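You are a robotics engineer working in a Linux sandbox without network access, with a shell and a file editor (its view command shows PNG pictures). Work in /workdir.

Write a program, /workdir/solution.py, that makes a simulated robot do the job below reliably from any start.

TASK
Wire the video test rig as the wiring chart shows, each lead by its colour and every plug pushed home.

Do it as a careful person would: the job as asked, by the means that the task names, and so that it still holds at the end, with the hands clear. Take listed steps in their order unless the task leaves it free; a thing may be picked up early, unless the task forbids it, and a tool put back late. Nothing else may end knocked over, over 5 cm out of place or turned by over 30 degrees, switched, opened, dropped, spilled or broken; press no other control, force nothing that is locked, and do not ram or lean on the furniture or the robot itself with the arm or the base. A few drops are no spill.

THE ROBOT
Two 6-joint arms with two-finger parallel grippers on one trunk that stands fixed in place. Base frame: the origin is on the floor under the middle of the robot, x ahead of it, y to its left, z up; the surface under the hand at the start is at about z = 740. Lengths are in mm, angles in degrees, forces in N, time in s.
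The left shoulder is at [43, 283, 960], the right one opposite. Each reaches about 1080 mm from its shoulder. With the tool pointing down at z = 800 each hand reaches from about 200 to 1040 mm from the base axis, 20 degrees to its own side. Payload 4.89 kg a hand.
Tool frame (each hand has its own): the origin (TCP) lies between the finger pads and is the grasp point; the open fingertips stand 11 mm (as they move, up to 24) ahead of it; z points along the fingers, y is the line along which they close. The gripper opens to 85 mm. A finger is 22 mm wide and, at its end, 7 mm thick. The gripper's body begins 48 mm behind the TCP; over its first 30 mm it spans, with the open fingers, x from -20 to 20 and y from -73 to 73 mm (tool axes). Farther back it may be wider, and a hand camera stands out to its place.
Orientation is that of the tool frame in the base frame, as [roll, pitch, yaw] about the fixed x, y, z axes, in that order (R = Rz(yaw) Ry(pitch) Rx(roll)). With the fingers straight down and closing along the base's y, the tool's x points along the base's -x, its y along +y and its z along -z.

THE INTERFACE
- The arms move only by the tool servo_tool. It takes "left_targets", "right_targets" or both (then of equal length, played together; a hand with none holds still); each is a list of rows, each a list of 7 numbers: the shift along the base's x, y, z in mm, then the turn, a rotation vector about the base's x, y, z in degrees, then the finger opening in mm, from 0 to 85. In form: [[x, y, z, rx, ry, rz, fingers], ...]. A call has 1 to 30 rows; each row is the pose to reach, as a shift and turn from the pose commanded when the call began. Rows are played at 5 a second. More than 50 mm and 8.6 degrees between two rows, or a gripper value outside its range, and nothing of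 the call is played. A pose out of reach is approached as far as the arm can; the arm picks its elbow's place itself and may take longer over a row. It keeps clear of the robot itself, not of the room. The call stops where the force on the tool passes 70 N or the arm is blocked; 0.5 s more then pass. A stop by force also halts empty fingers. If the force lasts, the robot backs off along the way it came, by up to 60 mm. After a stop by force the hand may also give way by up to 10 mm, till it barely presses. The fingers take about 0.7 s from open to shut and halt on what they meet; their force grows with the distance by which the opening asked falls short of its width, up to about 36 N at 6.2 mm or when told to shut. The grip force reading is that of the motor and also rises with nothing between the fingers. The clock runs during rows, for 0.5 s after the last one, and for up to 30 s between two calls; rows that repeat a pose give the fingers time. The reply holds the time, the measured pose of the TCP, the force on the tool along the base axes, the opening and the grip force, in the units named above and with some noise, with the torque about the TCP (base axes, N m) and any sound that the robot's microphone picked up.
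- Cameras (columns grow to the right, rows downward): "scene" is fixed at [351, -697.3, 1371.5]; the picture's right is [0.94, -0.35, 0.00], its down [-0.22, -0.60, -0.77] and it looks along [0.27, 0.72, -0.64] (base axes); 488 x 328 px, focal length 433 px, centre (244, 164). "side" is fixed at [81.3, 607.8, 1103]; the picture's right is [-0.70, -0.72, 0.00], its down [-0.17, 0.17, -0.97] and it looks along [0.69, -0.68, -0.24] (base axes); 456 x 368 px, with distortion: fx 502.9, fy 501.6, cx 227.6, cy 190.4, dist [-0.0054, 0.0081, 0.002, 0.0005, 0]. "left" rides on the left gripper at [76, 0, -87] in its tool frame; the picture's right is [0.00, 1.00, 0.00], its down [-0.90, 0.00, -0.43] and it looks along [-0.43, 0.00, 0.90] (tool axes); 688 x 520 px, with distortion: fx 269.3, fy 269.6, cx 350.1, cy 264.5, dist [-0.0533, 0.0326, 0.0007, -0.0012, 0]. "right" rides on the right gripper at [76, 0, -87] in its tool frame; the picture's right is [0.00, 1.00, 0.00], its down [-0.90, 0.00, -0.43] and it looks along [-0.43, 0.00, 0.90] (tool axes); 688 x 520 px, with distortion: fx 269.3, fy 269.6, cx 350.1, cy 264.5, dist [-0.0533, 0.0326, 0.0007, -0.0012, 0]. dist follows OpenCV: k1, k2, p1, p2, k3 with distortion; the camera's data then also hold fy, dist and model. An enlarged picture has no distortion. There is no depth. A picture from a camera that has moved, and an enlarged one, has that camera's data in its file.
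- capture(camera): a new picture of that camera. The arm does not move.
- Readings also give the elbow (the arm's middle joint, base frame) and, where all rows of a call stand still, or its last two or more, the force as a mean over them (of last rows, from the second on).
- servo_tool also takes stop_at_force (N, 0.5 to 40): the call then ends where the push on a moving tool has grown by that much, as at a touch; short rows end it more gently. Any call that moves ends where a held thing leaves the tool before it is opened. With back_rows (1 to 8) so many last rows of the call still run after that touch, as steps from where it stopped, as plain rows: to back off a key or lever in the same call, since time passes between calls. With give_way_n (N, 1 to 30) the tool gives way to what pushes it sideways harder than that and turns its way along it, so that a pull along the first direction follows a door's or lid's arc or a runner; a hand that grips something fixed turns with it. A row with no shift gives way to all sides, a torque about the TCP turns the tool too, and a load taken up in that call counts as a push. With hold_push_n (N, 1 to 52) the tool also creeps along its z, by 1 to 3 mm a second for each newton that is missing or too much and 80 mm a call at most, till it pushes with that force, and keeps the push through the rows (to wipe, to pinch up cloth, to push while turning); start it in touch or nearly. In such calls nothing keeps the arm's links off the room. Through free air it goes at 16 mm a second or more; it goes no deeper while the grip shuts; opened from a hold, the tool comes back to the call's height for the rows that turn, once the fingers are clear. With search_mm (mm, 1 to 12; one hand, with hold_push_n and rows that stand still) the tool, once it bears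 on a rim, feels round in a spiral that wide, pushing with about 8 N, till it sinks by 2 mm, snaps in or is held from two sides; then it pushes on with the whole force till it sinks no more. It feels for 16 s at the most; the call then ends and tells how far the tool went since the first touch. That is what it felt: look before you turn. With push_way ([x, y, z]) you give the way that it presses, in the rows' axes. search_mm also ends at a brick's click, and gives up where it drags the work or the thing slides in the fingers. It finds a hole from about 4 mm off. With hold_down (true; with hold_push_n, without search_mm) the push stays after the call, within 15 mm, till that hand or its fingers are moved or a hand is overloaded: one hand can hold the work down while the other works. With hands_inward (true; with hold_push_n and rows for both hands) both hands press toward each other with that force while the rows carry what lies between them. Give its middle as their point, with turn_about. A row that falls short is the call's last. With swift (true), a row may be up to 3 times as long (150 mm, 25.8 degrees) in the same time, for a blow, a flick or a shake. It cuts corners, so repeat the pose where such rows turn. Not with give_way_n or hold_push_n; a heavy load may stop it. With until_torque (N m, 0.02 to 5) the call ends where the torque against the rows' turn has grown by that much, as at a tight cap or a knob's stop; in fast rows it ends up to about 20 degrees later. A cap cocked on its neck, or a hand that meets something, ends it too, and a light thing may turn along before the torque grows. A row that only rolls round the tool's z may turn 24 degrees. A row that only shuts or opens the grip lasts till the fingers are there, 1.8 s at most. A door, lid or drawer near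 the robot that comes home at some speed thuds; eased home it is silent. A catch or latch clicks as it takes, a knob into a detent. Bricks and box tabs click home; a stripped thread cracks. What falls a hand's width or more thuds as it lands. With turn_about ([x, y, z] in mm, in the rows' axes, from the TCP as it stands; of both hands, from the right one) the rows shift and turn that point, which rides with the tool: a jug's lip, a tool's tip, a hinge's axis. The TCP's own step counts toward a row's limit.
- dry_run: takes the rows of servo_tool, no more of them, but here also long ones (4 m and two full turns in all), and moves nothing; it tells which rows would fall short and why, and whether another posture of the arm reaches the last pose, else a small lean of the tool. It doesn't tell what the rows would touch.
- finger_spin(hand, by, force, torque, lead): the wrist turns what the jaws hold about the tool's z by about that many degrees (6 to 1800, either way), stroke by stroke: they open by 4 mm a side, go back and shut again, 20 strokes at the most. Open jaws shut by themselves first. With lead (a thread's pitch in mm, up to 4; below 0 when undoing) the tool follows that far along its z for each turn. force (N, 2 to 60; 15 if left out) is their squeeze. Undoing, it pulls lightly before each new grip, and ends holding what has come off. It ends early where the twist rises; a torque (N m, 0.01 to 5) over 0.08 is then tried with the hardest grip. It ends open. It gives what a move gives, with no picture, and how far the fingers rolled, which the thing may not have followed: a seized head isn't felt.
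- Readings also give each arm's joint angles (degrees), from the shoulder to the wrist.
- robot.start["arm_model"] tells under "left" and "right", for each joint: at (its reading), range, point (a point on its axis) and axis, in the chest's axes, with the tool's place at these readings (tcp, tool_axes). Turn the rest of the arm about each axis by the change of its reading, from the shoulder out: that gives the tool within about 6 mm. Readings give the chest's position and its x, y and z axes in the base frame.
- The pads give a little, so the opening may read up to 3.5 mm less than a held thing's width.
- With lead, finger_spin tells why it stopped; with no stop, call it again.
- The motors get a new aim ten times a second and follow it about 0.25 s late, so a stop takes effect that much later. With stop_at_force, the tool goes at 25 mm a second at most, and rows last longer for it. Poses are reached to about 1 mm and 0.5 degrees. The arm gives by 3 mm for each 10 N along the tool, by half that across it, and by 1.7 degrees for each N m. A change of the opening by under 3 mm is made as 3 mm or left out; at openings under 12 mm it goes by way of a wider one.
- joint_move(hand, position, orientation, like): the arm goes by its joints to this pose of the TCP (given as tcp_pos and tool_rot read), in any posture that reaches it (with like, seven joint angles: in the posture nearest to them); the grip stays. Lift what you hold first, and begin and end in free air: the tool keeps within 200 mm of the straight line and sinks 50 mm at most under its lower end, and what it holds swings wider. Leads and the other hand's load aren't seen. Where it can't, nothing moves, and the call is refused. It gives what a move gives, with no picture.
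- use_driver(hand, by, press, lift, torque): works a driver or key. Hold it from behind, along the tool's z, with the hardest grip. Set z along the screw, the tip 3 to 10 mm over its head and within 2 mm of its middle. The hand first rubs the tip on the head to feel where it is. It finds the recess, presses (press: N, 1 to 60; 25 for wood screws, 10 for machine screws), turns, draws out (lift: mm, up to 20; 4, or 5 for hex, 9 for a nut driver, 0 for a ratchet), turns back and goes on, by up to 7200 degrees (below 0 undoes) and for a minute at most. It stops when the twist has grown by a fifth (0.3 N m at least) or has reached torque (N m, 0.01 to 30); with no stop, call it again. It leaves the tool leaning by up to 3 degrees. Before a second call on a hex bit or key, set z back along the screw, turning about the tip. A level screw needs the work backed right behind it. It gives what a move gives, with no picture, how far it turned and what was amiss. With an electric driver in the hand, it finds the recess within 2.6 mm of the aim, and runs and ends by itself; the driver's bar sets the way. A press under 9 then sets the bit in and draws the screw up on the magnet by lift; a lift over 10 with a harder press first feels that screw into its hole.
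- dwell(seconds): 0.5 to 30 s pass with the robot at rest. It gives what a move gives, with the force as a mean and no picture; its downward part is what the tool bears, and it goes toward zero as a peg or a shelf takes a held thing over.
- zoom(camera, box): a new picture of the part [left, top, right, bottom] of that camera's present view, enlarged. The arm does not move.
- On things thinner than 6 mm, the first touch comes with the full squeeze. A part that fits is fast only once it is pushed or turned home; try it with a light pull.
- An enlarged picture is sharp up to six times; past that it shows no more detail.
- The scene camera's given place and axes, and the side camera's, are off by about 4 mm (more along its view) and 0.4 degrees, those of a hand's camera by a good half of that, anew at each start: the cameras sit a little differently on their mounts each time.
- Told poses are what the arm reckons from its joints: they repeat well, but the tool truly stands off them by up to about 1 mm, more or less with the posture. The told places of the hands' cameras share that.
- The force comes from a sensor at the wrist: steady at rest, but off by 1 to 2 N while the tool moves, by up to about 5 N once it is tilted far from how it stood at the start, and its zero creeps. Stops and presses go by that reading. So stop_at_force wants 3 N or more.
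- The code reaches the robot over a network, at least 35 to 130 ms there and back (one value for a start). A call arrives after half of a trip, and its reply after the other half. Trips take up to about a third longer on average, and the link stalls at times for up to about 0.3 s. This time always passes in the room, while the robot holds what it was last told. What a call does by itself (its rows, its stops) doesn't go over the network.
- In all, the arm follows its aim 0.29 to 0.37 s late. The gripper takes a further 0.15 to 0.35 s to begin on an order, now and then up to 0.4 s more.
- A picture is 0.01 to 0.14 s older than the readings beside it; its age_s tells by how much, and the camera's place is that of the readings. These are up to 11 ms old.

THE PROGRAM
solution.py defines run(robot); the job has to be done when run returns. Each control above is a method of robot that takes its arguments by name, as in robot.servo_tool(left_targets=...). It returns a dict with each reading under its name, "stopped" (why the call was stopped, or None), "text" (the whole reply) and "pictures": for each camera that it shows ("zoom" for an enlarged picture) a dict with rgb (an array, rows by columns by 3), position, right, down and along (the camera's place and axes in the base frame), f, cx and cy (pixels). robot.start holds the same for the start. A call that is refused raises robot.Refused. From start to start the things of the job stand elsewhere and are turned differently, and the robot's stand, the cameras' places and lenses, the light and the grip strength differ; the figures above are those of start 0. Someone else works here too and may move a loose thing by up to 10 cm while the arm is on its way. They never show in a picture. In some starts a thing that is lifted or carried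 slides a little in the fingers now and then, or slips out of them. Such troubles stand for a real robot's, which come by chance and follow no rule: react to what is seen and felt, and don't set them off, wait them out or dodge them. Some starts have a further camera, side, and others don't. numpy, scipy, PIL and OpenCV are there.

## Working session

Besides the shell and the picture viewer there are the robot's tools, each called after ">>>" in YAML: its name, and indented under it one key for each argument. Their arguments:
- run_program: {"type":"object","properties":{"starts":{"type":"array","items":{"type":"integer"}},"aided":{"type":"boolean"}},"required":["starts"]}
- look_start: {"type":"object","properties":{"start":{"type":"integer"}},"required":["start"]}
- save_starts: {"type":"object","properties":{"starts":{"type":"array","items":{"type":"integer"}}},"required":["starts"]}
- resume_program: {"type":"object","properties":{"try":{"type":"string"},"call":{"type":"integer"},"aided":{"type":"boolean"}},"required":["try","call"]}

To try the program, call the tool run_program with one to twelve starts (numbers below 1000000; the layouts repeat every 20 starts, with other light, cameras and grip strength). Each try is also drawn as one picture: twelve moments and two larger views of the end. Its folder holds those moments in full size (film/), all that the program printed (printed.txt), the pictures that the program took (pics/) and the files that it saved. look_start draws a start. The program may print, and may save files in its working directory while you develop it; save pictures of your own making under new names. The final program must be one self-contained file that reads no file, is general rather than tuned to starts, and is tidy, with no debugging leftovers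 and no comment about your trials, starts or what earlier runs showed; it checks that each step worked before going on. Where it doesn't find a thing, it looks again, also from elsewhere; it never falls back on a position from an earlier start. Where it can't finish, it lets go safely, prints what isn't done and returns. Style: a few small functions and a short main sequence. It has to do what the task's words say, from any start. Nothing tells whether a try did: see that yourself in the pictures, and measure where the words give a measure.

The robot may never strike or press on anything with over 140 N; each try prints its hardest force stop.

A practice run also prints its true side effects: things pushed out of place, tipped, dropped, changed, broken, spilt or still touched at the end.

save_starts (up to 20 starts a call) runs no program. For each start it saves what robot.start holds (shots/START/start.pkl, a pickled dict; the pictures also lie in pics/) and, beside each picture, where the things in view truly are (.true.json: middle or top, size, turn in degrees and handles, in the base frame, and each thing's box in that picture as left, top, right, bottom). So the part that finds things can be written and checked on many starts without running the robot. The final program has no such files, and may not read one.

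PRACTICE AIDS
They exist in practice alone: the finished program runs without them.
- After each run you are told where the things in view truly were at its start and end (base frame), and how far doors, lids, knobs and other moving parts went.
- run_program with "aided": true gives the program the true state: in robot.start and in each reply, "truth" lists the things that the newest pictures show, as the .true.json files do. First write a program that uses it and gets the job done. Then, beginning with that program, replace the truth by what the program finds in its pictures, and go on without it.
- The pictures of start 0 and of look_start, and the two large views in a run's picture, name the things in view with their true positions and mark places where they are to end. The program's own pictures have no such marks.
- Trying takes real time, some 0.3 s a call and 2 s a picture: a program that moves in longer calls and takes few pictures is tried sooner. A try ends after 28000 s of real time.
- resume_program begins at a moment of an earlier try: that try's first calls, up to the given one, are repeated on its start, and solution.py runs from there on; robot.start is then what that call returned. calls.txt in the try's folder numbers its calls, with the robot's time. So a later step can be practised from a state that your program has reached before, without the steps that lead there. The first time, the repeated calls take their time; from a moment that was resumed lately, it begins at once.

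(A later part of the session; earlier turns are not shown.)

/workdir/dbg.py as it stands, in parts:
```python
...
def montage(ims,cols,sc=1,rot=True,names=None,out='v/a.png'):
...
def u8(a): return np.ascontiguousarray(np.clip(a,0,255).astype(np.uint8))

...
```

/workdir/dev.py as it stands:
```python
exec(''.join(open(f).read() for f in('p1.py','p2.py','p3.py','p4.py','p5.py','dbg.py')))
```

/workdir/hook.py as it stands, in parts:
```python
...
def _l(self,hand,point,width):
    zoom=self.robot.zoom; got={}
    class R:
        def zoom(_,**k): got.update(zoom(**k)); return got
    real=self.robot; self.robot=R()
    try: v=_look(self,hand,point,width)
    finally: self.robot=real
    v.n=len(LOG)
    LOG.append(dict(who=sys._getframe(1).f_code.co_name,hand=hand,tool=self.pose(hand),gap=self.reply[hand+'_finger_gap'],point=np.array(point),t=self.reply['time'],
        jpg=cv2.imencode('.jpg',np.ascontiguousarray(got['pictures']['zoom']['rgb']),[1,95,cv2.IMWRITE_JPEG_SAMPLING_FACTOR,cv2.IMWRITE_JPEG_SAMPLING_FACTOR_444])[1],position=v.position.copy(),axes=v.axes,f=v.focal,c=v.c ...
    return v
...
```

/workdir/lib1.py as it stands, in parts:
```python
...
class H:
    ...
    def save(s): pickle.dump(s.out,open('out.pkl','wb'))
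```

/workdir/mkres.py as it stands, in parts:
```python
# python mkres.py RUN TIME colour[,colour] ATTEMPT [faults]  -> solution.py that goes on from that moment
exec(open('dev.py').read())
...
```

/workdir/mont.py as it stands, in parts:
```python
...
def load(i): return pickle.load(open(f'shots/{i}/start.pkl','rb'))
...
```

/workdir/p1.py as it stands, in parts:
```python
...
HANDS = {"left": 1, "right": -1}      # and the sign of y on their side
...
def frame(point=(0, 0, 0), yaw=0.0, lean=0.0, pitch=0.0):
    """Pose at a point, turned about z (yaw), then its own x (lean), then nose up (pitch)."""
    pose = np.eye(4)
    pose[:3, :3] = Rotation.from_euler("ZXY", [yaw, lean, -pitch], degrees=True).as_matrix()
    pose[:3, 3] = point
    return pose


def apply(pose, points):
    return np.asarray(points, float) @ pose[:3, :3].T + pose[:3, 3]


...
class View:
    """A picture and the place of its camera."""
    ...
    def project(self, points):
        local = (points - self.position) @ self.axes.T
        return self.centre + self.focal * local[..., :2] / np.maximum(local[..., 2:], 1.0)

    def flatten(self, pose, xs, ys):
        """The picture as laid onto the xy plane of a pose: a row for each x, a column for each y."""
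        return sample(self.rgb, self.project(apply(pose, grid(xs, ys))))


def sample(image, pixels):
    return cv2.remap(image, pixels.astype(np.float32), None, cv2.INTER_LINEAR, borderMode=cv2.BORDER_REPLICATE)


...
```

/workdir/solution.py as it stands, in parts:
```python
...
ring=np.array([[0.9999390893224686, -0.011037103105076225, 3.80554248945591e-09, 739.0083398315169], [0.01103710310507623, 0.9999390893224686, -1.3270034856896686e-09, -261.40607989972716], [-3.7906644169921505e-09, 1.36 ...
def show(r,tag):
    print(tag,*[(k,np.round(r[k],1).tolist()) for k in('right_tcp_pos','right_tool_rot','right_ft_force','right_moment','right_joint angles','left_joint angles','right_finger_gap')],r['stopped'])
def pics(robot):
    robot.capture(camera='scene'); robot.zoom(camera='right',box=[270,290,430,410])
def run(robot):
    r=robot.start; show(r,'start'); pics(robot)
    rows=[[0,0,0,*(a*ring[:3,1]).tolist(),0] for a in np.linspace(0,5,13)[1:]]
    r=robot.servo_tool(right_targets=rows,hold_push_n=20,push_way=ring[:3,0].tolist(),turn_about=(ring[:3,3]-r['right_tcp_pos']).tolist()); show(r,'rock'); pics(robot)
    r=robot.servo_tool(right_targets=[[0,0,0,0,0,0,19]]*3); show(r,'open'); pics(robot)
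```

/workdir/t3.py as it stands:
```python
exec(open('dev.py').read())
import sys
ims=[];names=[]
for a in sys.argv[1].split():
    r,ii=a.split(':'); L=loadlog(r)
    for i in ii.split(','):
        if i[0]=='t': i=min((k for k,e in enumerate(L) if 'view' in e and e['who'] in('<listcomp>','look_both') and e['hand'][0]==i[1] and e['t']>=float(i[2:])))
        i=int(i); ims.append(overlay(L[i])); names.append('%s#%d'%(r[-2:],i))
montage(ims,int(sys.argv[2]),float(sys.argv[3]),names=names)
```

```bash
cd /workdir; ls runs/045_start251/pics | tail -14 | tr '\n' ' '; python - <<'EOF'
from PIL import Image
import glob,os
fs=sorted(glob.glob('/workdir/runs/045_start251/pics/*.png'),key=lambda f:int(os.path.basename(f).split('_')[0]))
sc=[f for f in fs if 'scene' in f][-3:]; zo=[f for f in fs if 'zoom' in f][-3:]
o=Image.new('RGB',(1320,760))
for k in range(3):
    o.paste(Image.open(sc[k]).crop((250,20,488,250)).resize((440,430),Image.LANCZOS),(440*k,0)); o.paste(Image.open(zo[k]).rotate(180).resize((440,330)),(440*k,430))
o.save('/workdir/v/a.png')
EOF
```

```text
445_scene.json 445_scene.png 446_zoom.json 446_zoom.png 448_scene.json 448_scene.png 449_zoom.json 449_zoom.png 451_scene.json 451_scene.png 452_zoom.json 452_zoom.png 
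```

View /workdir/v/a.png

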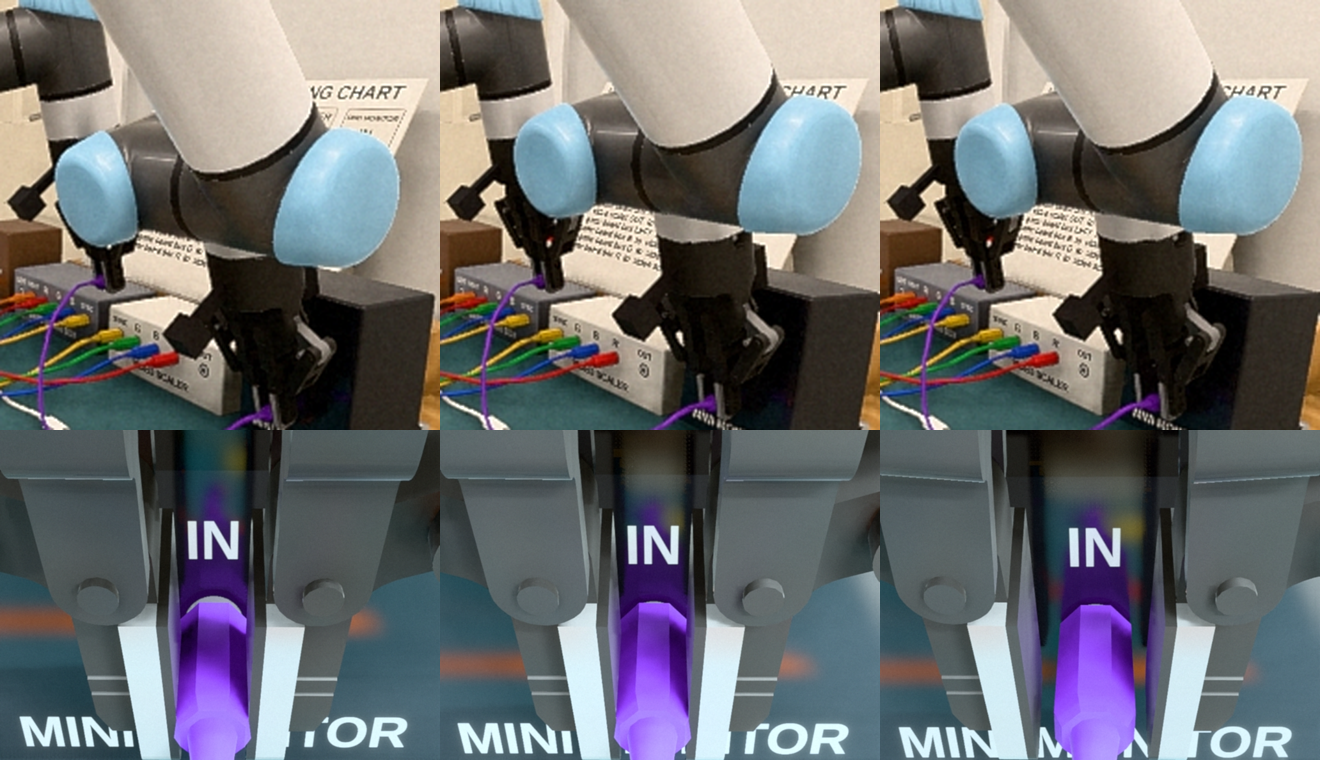

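```bash
cd /workdir; python - <<'EOF'
import glob,json
for s in (200,201,202,205,208,210,211,215,218):
    fs=glob.glob(f'shots/{s}/**/*.true.json',recursive=True)
    seen={}
    for f in fs:
        j=json.load(open(f)); T=j if isinstance(j,list) else j.get('things',j)
        for t in T:
            n=t.get('name')
            if 'lead' not in n and 'plug' not in n: seen[n]={k:v for k,v in t.items() if k not in('name','box')}
    print(s,len(fs),str(seen)[:400])
EOF
python t3.py "044_start251:348 044_start252:tr0" 2 0.9 2>&1 | tail -1; ls runs/045_start251/film
```

```text
200 4 {}
201 4 {}
202 4 {}
205 4 {}
208 4 {}
210 4 {}
211 4 {}
215 4 {}
218 4 {}
00_0s.png
01_47s.png
02_84s.png
03_127s.png
04_187s.png
05_274s.png
06_350s.png
07_492s.png
08_678s.png
09_841s.png
10_961s.png
11_967s.png
```

```bash
cd /workdir; cat > t20.py <<'EOF'
exec(open('dev.py').read())
ims=[];names=[]
for run,s in (('044_start251',251),('040_start248',248),('035_start222',222),('035_start224',224)):
    L=pickle.load(open(f'runs/{run}/log.pkl','rb')); rig=[e for e in L if e['who']=='rig'][0]['rig']
    S=pickle.load(open(f'shots/{s}/start.pkl','rb')); p=S['pictures']['scene']; v=View(p,np.array(p['position']),1)
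    im=u8(v.flatten(rig@frame((1,0,0),pitch=90),np.arange(220,-10,-0.5),np.arange(-170,-400,-0.5))).copy()
    for z in range(0,221,20): cv2.line(im,(0,2*(220-z)),(25,2*(220-z)),(255,0,0),1); cv2.putText(im,str(z),(28,2*(220-z)+4),0,0.4,(255,0,0))
    ims.append(im); names.append(run)
montage(ims,4,0.7,names=names)
EOF
python t20.py
```

```text
(no output)
```

View /workdir/v/a.png

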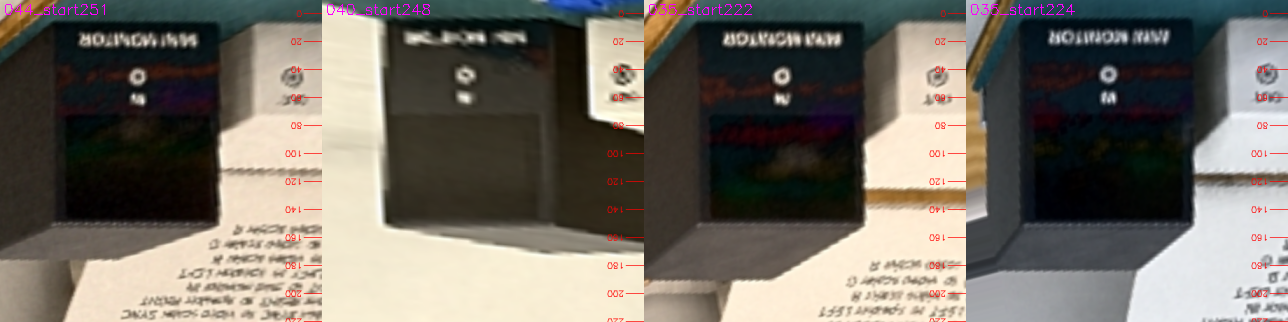

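```bash
cd /workdir; python - <<'EOF'
s=open('solution.py').read()
s=s.replace("show(r,'rock'); pics(robot)\n","show(r,'rock')\n    r=robot.servo_tool(right_targets=[[0,0,0,0,0,0,0]]*2,hold_push_n=4,push_way=ring[:3,0].tolist()); show(r,'ease')\n")
s=s.replace("show(r,'open'); pics(robot)","show(r,'open')").replace("show(r,'start'); pics(robot)","show(r,'start')").replace(",'right_moment','right_joint angles','left_joint angles'","")
open('solution.py','w').write(s)
EOF
tail -8 solution.py
```

```text
def pics(robot):
    robot.capture(camera='scene'); robot.zoom(camera='right',box=[270,290,430,410])
def run(robot):
    r=robot.start; show(r,'start')
    rows=[[0,0,0,*(a*ring[:3,1]).tolist(),0] for a in np.linspace(0,5,13)[1:]]
    r=robot.servo_tool(right_targets=rows,hold_push_n=20,push_way=ring[:3,0].tolist(),turn_about=(ring[:3,3]-r['right_tcp_pos']).tolist()); show(r,'rock')
    r=robot.servo_tool(right_targets=[[0,0,0,0,0,0,0]]*2,hold_push_n=4,push_way=ring[:3,0].tolist()); show(r,'ease')
    r=robot.servo_tool(right_targets=[[0,0,0,0,0,0,19]]*3); show(r,'open')
```

>>> resume_program:
  try: "044_start251"
  call: 391
  aided: true

```text
start 251: the program ran to its end; ended at 967 s after 3 calls; force stops 0; side effects: rig screen is still touched; rig purple lead b is still touched; picture: runs/046_start251/film.png
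truly, at the start (base frame, mm): video lead middle [696.0, 97.0, 753.0]; jack plug middle [693.0, 329.0, 756.0], turned -67.0 degrees; jack plug middle [697.0, -135.0, 756.0], turned -13.0 degrees; audio lead middle [666.0, -50.0, 753.0]; jack plug middle [664.0, 182.0, 756.0], turned -69.0 degrees; jack plug middle [668.0, -282.0, 756.0], turned -47.0 degrees; video lead middle [633.0, 84.0, 753.0]; jack plug middle [631.0, 316.0, 756.0], turned -69.0 degrees; jack plug middle [636.0, -148.0, 756.0], turned -47.0 degrees; video lead middle [604.0, -36.0, 753.0]; jack plug middle [602.0, 196.0, 756.0], turned -66.0 degrees; jack plug middle [606.0, -268.0, 756.0], turned -25.0 degrees; audio lead middle [572.0, 102.0, 753.0]; jack plug middle [569.0, 334.0, 756.0], turned -39.0 degrees; jack plug middle [573.0, -130.0, 756.0], turned -18.0 degrees; video lead middle [542.0, -49.0, 753.0]
truly, at the end (base frame, mm): video lead middle [606.0, 9.0, 769.0]; jack plug middle [724.0, 91.0, 792.0], turned 62.0 degrees; jack plug middle [725.0, -73.0, 792.0], turned 97.0 degrees; audio lead middle [600.0, 246.0, 771.0]; jack plug middle [721.0, 290.0, 792.0], turned 82.0 degrees; jack plug middle [723.0, 187.0, 792.0], turned 138.0 degrees; video lead middle [607.0, -158.0, 796.0]; jack plug middle [726.0, -261.0, 800.0], turned 174.0 degrees; jack plug middle [691.0, -52.0, 871.0], turned 89.0 degrees; video lead middle [617.0, 23.0, 778.0]; jack plug middle [723.0, 155.0, 792.0], turned 47.0 degrees; jack plug middle [726.0, -105.0, 792.0], turned 174.0 degrees; audio lead middle [572.0, 102.0, 753.0]; jack plug middle [569.0, 334.0, 756.0], turned -1.0 degrees; jack plug middle [573.0, -131.0, 756.0], turned -177.0 degrees; video lead middle [604.0, 30.0, 770.0]
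start ('right_tcp_pos', [715.8, -261.7, 806.5]) ('right_tool_rot', [179.9, 16.3, -179.6]) ('right_ft_force', [-3.6, -2.4, 0.8]) ('right_finger_gap', 12.7) stopped in row 11 (right hand): the force on the tool changed by as much as was asked; the commanded pose now lies on the row's line, as far along as the tool got
rock ('right_tcp_pos', [720.6, -261.2, 815.0]) ('right_tool_rot', [-179.9, 12.8, -179.5]) ('right_ft_force', [-11.7, -7.0, 9.9]) ('right_finger_gap', 12.7) None
ease ('right_tcp_pos', [719.3, -261.3, 814.2]) ('right_tool_rot', [179.8, 13.1, -179.6]) ('right_ft_force', [-6.3, 4.3, 10.7]) ('right_finger_gap', 12.7) None
open ('right_tcp_pos', [718.6, -261.4, 814.2]) ('right_tool_rot', [179.9, 12.8, -179.6]) ('right_ft_force', [-10.8, 0.3, 11.9]) ('right_finger_gap', 19.6) None
```

```bash
cd /workdir; python - <<'EOF'
s=open('solution.py').read()
s=s.replace("def pics(robot):\n    robot.capture(camera='scene'); robot.zoom(camera='right',box=[270,290,430,410])","def pics(robot):\n    robot.zoom(camera='scene',box=[320,125,488,265])")
s=s.replace("show(r,'start')","pics(robot)").replace("show(r,'ease')","pics(robot)").replace("show(r,'rock')","pass").replace("show(r,'open')","r=robot.servo_tool(right_targets=[[-4,0,15,0,0,0,19],[-30,0,60,0,0,0,19],[-60,0,90,0,0,0,19],[-60,0,90,0,0,0,19]]); pics(robot)")
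open('solution.py','w').write(s)
EOF
```

```text
(no output)
```

>>> resume_program:
  try: "044_start251"
  call: 391
  aided: true

```text
start 251: the program crashed; ended at 968 s after 6 calls; force stops 0; side effects: rig screen is still touched; rig purple lead b is still touched; picture: runs/047_start251/film.png
truly, at the start (base frame, mm): video lead middle [696.0, 97.0, 753.0]; jack plug middle [693.0, 329.0, 756.0], turned -67.0 degrees; jack plug middle [697.0, -135.0, 756.0], turned -13.0 degrees; audio lead middle [666.0, -50.0, 753.0]; jack plug middle [664.0, 182.0, 756.0], turned -69.0 degrees; jack plug middle [668.0, -282.0, 756.0], turned -47.0 degrees; video lead middle [633.0, 84.0, 753.0]; jack plug middle [631.0, 316.0, 756.0], turned -69.0 degrees; jack plug middle [636.0, -148.0, 756.0], turned -47.0 degrees; video lead middle [604.0, -36.0, 753.0]; jack plug middle [602.0, 196.0, 756.0], turned -66.0 degrees; jack plug middle [606.0, -268.0, 756.0], turned -25.0 degrees; audio lead middle [572.0, 102.0, 753.0]; jack plug middle [569.0, 334.0, 756.0], turned -39.0 degrees; jack plug middle [573.0, -130.0, 756.0], turned -18.0 degrees; video lead middle [542.0, -49.0, 753.0]
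truly, at the end (base frame, mm): video lead middle [606.0, 9.0, 769.0]; jack plug middle [724.0, 91.0, 792.0], turned 62.0 degrees; jack plug middle [725.0, -73.0, 792.0], turned 97.0 degrees; audio lead middle [600.0, 246.0, 771.0]; jack plug middle [721.0, 290.0, 792.0], turned 82.0 degrees; jack plug middle [723.0, 187.0, 792.0], turned 138.0 degrees; video lead middle [607.0, -159.0, 796.0]; jack plug middle [727.0, -261.0, 800.0], turned 174.0 degrees; jack plug middle [691.0, -52.0, 871.0], turned 89.0 degrees; video lead middle [617.0, 23.0, 778.0]; jack plug middle [723.0, 155.0, 792.0], turned 47.0 degrees; jack plug middle [726.0, -105.0, 792.0], turned 174.0 degrees; audio lead middle [572.0, 102.0, 753.0]; jack plug middle [569.0, 334.0, 756.0], turned 5.0 degrees; jack plug middle [573.0, -131.0, 756.0], turned 179.0 degrees; video lead middle [604.0, 30.0, 770.0]
Traceback (most recent call last):
  File "solution.py", line 205, in run
    r=robot.servo_tool(right_targets=[[0,0,0,0,0,0,19]]*3); r=robot.servo_tool(right_targets=[[-4,0,15,0,0,0,19],[-30,0,60,0,0,0,19],[-60,0,90,0,0,0,19],[-60,0,90,0,0,0,19]]); pics(robot)
                                                              ~~~~~~~~~~~~~~~~^^^^^^^^^^^^^^^^^^^^^^^^^^^^^^^^^^^^^^^^^^^^^^^^^^^^^^^^^^^^^^^^^^^^^^^^^^^^^^^^^^^^^^^^^^^^^^^^
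Refused: row 2 steps farther than a row can; nothing moved
```

```bash
cd /workdir; python - <<'EOF'
from PIL import Image
import glob,os
fs=sorted(glob.glob('/workdir/runs/047_start251/pics/*zoom.png'),key=lambda f:int(os.path.basename(f).split('_')[0]))[-3:]
o=Image.new('RGB',(1500,420))
for k,f in enumerate(fs):
    im=Image.open(f).convert('RGB').point(lambda v:int(255*(v/255)**0.55)); o.paste(im.resize((500,int(500*im.height/im.width))),(500*k,0))
o.save('/workdir/v/a.png')
EOF
```

```text
(no output)
```

View /workdir/v/a.png

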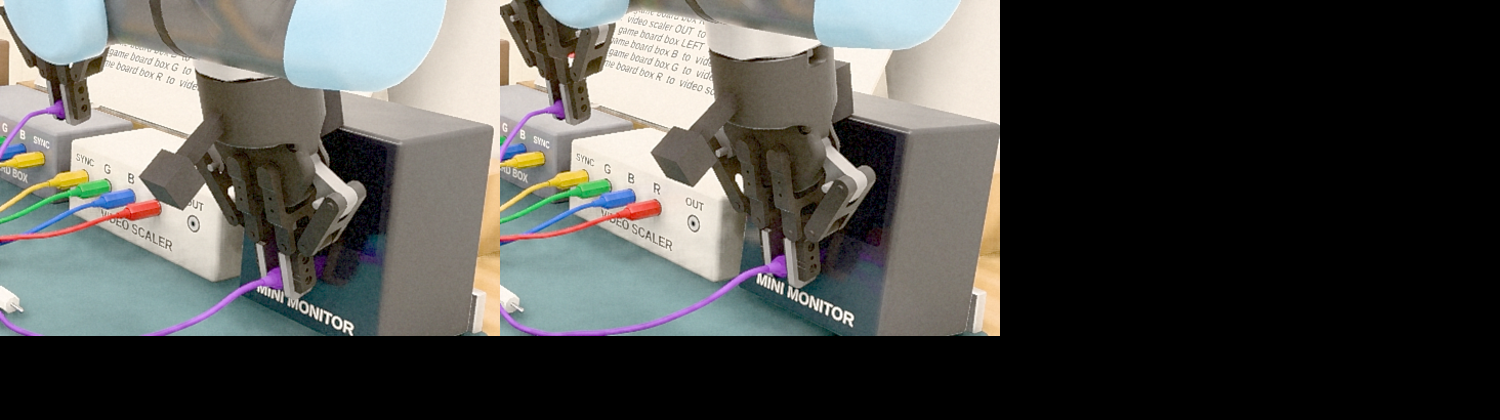

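```bash
cd /workdir; cat > t21.py <<'EOF'
exec(open('dev.py').read())
from PIL import Image,ImageDraw
out=[]
for s in (251,248,222,224,225,227,235,238):
    S=pickle.load(open(f'shots/{s}/start.pkl','rb')); best=None
    for cam in('scene','side'):
        if cam not in S['pictures']: continue
        p=S['pictures'][cam]; v=View(p,np.array(p['position']),1); H,W=p['rgb'].shape[:2]
        for h in HANDS:
            T=frame(S[h+'_tcp_pos']); T[:3,:3]=Rotation.from_euler('xyz',S[h+'_tool_rot'],degrees=True).as_matrix()
            u=v.project(apply(T,[(0,0,-130),(0,0,0)])); ray=T[:3,3]-v.position; side=abs(ray@T[:3,1])/norm(ray)
            if (u>5).all() and (u[:,0]<W-5).all() and (u[:,1]<H).all() and (best is None or side>best[0]): best=side,v,T,cam,h
    if best:
        side,v,T,cam,h=best
        im=u8(sample(v.rgb,v.project(apply(T,np.array([[(x,0,z) for x in np.arange(-110,110,.7)] for z in np.arange(-190,40,.7)])))))
        im=Image.fromarray(im).point(lambda v:int(255*(v/255)**0.6)); ImageDraw.Draw(im).text((3,3),f'{s} {cam} {h} {side:.2f}',fill=(255,0,0)); out.append(im)
o=Image.new('RGB',(315*4,329*((len(out)+3)//4)))
for k,im in enumerate(out): o.paste(im,(315*(k%4),329*(k//4)))
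o.save('v/a.png')
EOF
python t21.py
```

```text
(no output)
```

View /workdir/v/a.png

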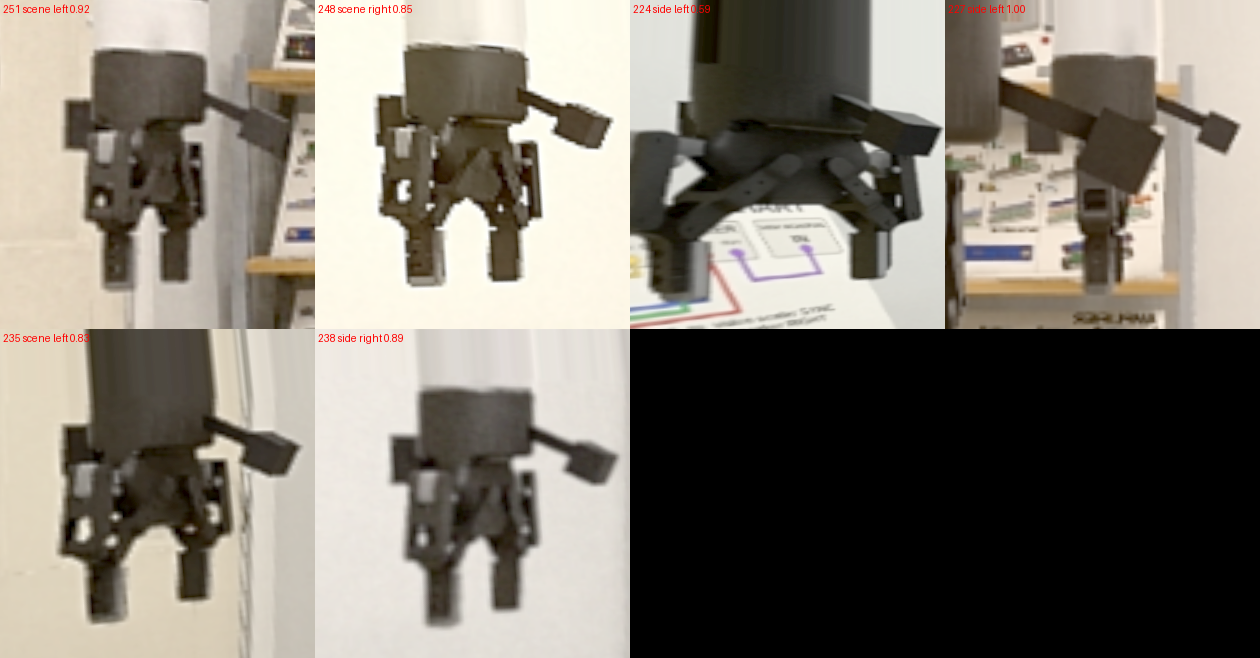

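```bash
cd /workdir; cat > t22.py <<'EOF'
import pickle,glob,numpy as np
np.set_printoptions(precision=1,suppress=True,linewidth=200)
R=[]
for d in sorted(glob.glob('runs/0[1-4][0-9]_*')):
    try: L=pickle.load(open(d+'/log.pkl','rb')); rig=[e for e in L if e['who']=='rig'][0]['rig']
    except Exception as e: continue
    S=[e for e in L if e['who']=='servo']
    for k,e in enumerate(S):
        if e['by']=='enter' and S[k-1]['by']!='enter':
            h=list(e['tool'])[0]; T=np.linalg.inv(rig)@e['tool'][h]
            if T[1,3]>-270: continue
            j=k
            while j<len(S) and S[j]['by'] in('enter','press_home','rock'): j+=1
            U=np.linalg.inv(rig)@S[j-1]['tool'][h]
            c=(T@[-53,0,-84,1]); u=U@[-53,0,-84,1]
            R.append((c[2],d[5:],h[0],T[2,3],np.degrees(np.arcsin(T[0,2])),u[0],U[2,3]-T[2,3],sum(s['by']=='rock' for s in S[k:j]),any('snap' in x for s in S[k:j] for x in s['extra'])))
R.sort(); print(len(R),np.percentile([r[0] for r in R],[0,5,25,50,75,95,100]))
for r in R[:22]+R[len(R)//2:len(R)//2+2]: print('corner z %.1f %s %s tcp z %.1f pitch %.1f end corner x %.1f rise %.1f rocks %d snap %d'%r)
EOF
python t22.py
```

```text
111 [150.9 154.7 156.1 156.8 157.3 158.3 159.2]
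corner z 150.9 043_start248 r tcp z 57.7 pitch 12.1 end corner x 13.6 rise 6.2 rocks 4 snap 1
corner z 152.0 044_start251 r tcp z 56.9 pitch 15.5 end corner x 16.1 rise 8.3 rocks 1 snap 1
corner z 154.1 017_start50 r tcp z 61.1 pitch 11.7 end corner x 15.7 rise 1.4 rocks 0 snap 1
corner z 154.2 026_start66 r tcp z 58.2 pitch 17.5 end corner x 6.0 rise 0.8 rocks 0 snap 1
corner z 154.7 015_start36 r tcp z 57.0 pitch 21.8 end corner x 14.9 rise 4.4 rocks 0 snap 1
corner z 154.7 017_start51 r tcp z 63.1 pitch 9.5 end corner x 18.7 rise 0.3 rocks 0 snap 1
corner z 154.8 015_start37 r tcp z 60.9 pitch 13.2 end corner x 15.3 rise 2.1 rocks 0 snap 1
corner z 154.9 015_start27 r tcp z 56.7 pitch 23.5 end corner x 14.5 rise 5.3 rocks 0 snap 1
corner z 155.0 034_start213 r tcp z 61.0 pitch 13.4 end corner x 11.7 rise 1.0 rocks 0 snap 1
corner z 155.4 034_start212 r tcp z 61.3 pitch 13.5 end corner x 15.8 rise 1.6 rocks 0 snap 1
corner z 155.4 015_start35 r tcp z 58.2 pitch 20.4 end corner x 8.0 rise 3.0 rocks 0 snap 0
corner z 155.4 015_start32 r tcp z 61.6 pitch 13.1 end corner x 12.2 rise 1.7 rocks 0 snap 0
corner z 155.6 015_start38 r tcp z 61.7 pitch 13.3 end corner x 6.9 rise -1.8 rocks 0 snap 1
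corner z 155.7 034_start210 r tcp z 62.0 pitch 12.8 end corner x 13.3 rise 0.1 rocks 0 snap 1
corner z 155.7 026_start68 r tcp z 61.9 pitch 13.0 end corner x 13.0 rise 0.7 rocks 0 snap 1
corner z 155.7 026_start62 r tcp z 60.2 pitch 16.3 end corner x 7.7 rise 1.4 rocks 0 snap 1
corner z 155.8 015_start34 r tcp z 63.5 pitch 10.5 end corner x 12.9 rise -3.2 rocks 0 snap 1
corner z 155.8 034_start206 r tcp z 60.9 pitch 15.0 end corner x 10.0 rise 0.9 rocks 0 snap 1
corner z 155.8 035_start224 r tcp z 66.6 pitch 6.1 end corner x 10.5 rise -3.8 rocks 2 snap 1
corner z 155.8 037_start240 r tcp z 60.7 pitch 15.4 end corner x 9.1 rise 0.3 rocks 0 snap 1
corner z 155.8 033_start257 r tcp z 61.9 pitch 13.3 end corner x 12.5 rise 0.8 rocks 0 snap 1
corner z 155.9 035_start227 r tcp z 59.1 pitch 19.3 end corner x 11.5 rise 2.2 rocks 1 snap 1
corner z 156.8 044_start252 r tcp z 62.5 pitch 13.9 end corner x 13.3 rise 0.1 rocks 0 snap 1
corner z 156.8 032_start76 r tcp z 64.4 pitch 10.7 end corner x 19.3 rise -1.6 rocks 0 snap 1
```

```bash
cd /workdir && ls -la && wc -l p*.py sol_v3.py && cat mk.sh
```

```text
total 391516
drwxr-xr-x   7 agent agent      4096 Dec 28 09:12 .
drwxr-xr-x  22 root  root       4096 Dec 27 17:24 ..
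-rw-r--r--   1 agent agent      2426 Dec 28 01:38 dbg.py
-rw-r--r--   1 agent agent        89 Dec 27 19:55 dev.py
-rw-r--r--   1 agent agent     53518 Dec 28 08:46 dev_044.py
-rw-r--r--   1 agent agent      2461 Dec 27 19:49 ev.py
-rw-r--r--   1 agent agent      1167 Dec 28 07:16 fin.py
-rw-r--r--   1 agent agent       656 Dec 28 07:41 fin2.py
-rw-r--r--   1 agent agent       659 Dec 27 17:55 geo.py
-rw-r--r--   1 agent agent 328253038 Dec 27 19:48 held.pkl
-rw-r--r--   1 agent agent      1160 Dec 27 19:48 held.py
-rw-r--r--   1 agent agent  72055126 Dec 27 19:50 held2.pkl
-rw-r--r--   1 agent agent      8590 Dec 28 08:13 hook.py
-rw-r--r--   1 agent agent      1370 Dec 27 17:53 lib0.py
-rw-r--r--   1 agent agent      2239 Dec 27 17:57 lib1.py
-rw-r--r--   1 agent agent       147 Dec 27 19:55 mk.sh
-rw-r--r--   1 agent agent      1622 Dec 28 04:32 mkres.py
-rw-r--r--   1 agent agent       533 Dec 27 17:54 mm.py
-rw-r--r--   1 agent agent       844 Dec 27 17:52 mont.py
-rw-r--r--   1 agent agent      8980 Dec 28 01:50 p1.py
-rw-r--r--   1 agent agent      5289 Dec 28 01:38 p2.py
-rw-r--r--   1 agent agent      6776 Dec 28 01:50 p3.py
-rw-r--r--   1 agent agent      7305 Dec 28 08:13 p4.py
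-rw-r--r--   1 agent agent     13299 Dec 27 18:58 p4_old.py
-rw-r--r--   1 agent agent      7125 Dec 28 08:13 p4_v3.py
-rw-r--r--   1 agent agent     16562 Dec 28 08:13 p5.py
-rw-r--r--   1 agent agent     14030 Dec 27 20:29 p5_old.py
-rw-r--r--   1 agent agent     15530 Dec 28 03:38 p5_v2.py
-rw-r--r--   1 agent agent     15803 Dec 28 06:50 p5_v3.py
-rw-r--r--   1 agent agent     11730 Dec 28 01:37 pads.pkl
drwxr-xr-x   2 agent agent      4096 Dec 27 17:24 pics
-rw-r--r--   1 agent agent       689 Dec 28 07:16 pp.py
-rw-r--r--   1 agent agent       757 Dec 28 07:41 rep.py
drwxr-xr-x 187 agent agent      4096 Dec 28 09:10 runs
-rw-r--r--   1 agent agent       632 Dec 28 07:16 seq.py
-rw-r--r--   1 agent agent       885 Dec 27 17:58 sh.py
drwxr-xr-x 102 agent agent      4096 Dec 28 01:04 shots
-rw-r--r--   1 agent agent       266 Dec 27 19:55 show.py
-rw-r--r--   1 agent agent     37866 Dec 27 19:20 sol_v1.py
-rw-r--r--   1 agent agent     43700 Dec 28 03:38 sol_v2.py
-rw-r--r--   1 agent agent     43973 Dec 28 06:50 sol_v3.py
-rw-r--r--   1 agent agent     10069 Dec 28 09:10 solution.py
drwxr-xr-x   3 agent agent      4096 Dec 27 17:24 start0
-rw-r--r--   1 agent agent       590 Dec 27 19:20 stats.py
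-rw-r--r--   1 agent agent       670 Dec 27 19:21 stats2.py
-rw-r--r--   1 agent agent       860 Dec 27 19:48 stats3.py
-rw-r--r--   1 agent agent      1397 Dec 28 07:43 stats4.py
-rw-r--r--   1 agent agent     14929 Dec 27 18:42 t.py
-rw-r--r--   1 agent agent       501 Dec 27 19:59 t1.py
-rw-r--r--   1 agent agent       327 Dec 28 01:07 t10.py
-rw-r--r--   1 agent agent      1701 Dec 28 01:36 t11.py
-rw-r--r--   1 agent agent      1767 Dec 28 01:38 t12.py
-rw-r--r--   1 agent agent      1402 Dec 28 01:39 t13.py
-rw-r--r--   1 agent agent       709 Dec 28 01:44 t14.py
-rw-r--r--   1 agent agent      1046 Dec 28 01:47 t15.py
-rw-r--r--   1 agent agent       954 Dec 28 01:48 t16.py
-rw-r--r--   1 agent agent       922 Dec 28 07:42 t17.py
-rw-r--r--   1 agent agent       940 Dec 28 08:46 t18.py
-rw-r--r--   1 agent agent       768 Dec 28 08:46 t19.py
-rw-r--r--   1 agent agent       356 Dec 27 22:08 t2.py
-rw-r--r--   1 agent agent       678 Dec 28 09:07 t20.py
-rw-r--r--   1 agent agent      1187 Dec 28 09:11 t21.py
-rw-r--r--   1 agent agent      1114 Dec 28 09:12 t22.py
-rw-r--r--   1 agent agent       450 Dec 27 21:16 t3.py
-rw-r--r--   1 agent agent       631 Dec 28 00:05 t4.py
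-rw-r--r--   1 agent agent       994 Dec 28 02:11 t5.py
-rw-r--r--   1 agent agent       417 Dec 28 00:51 t6.py
-rw-r--r--   1 agent agent       909 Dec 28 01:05 t7.py
-rw-r--r--   1 agent agent      1330 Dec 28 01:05 t8.py
-rw-r--r--   1 agent agent       678 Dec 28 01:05 t9.py
-rw-r--r--   1 agent agent       813 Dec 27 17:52 tr.py
-rw-r--r--   1 agent agent       255 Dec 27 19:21 tr.sh
drwxr-xr-x   2 agent agent      4096 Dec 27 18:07 v
   193 p1.py
    97 p2.py
   120 p3.py
   156 p4.py
   276 p4_old.py
   153 p4_v3.py
   351 p5.py
   301 p5_old.py
   331 p5_v2.py
   339 p5_v3.py
    10 pp.py
   902 sol_v3.py
  3229 total
cd /workdir && cat p1.py p2.py p3.py p4.py p5.py hook.py | sed "s/^FAULTS=set()/FAULTS='$*'.split()/" > solution.py && python -c "import solution"
```

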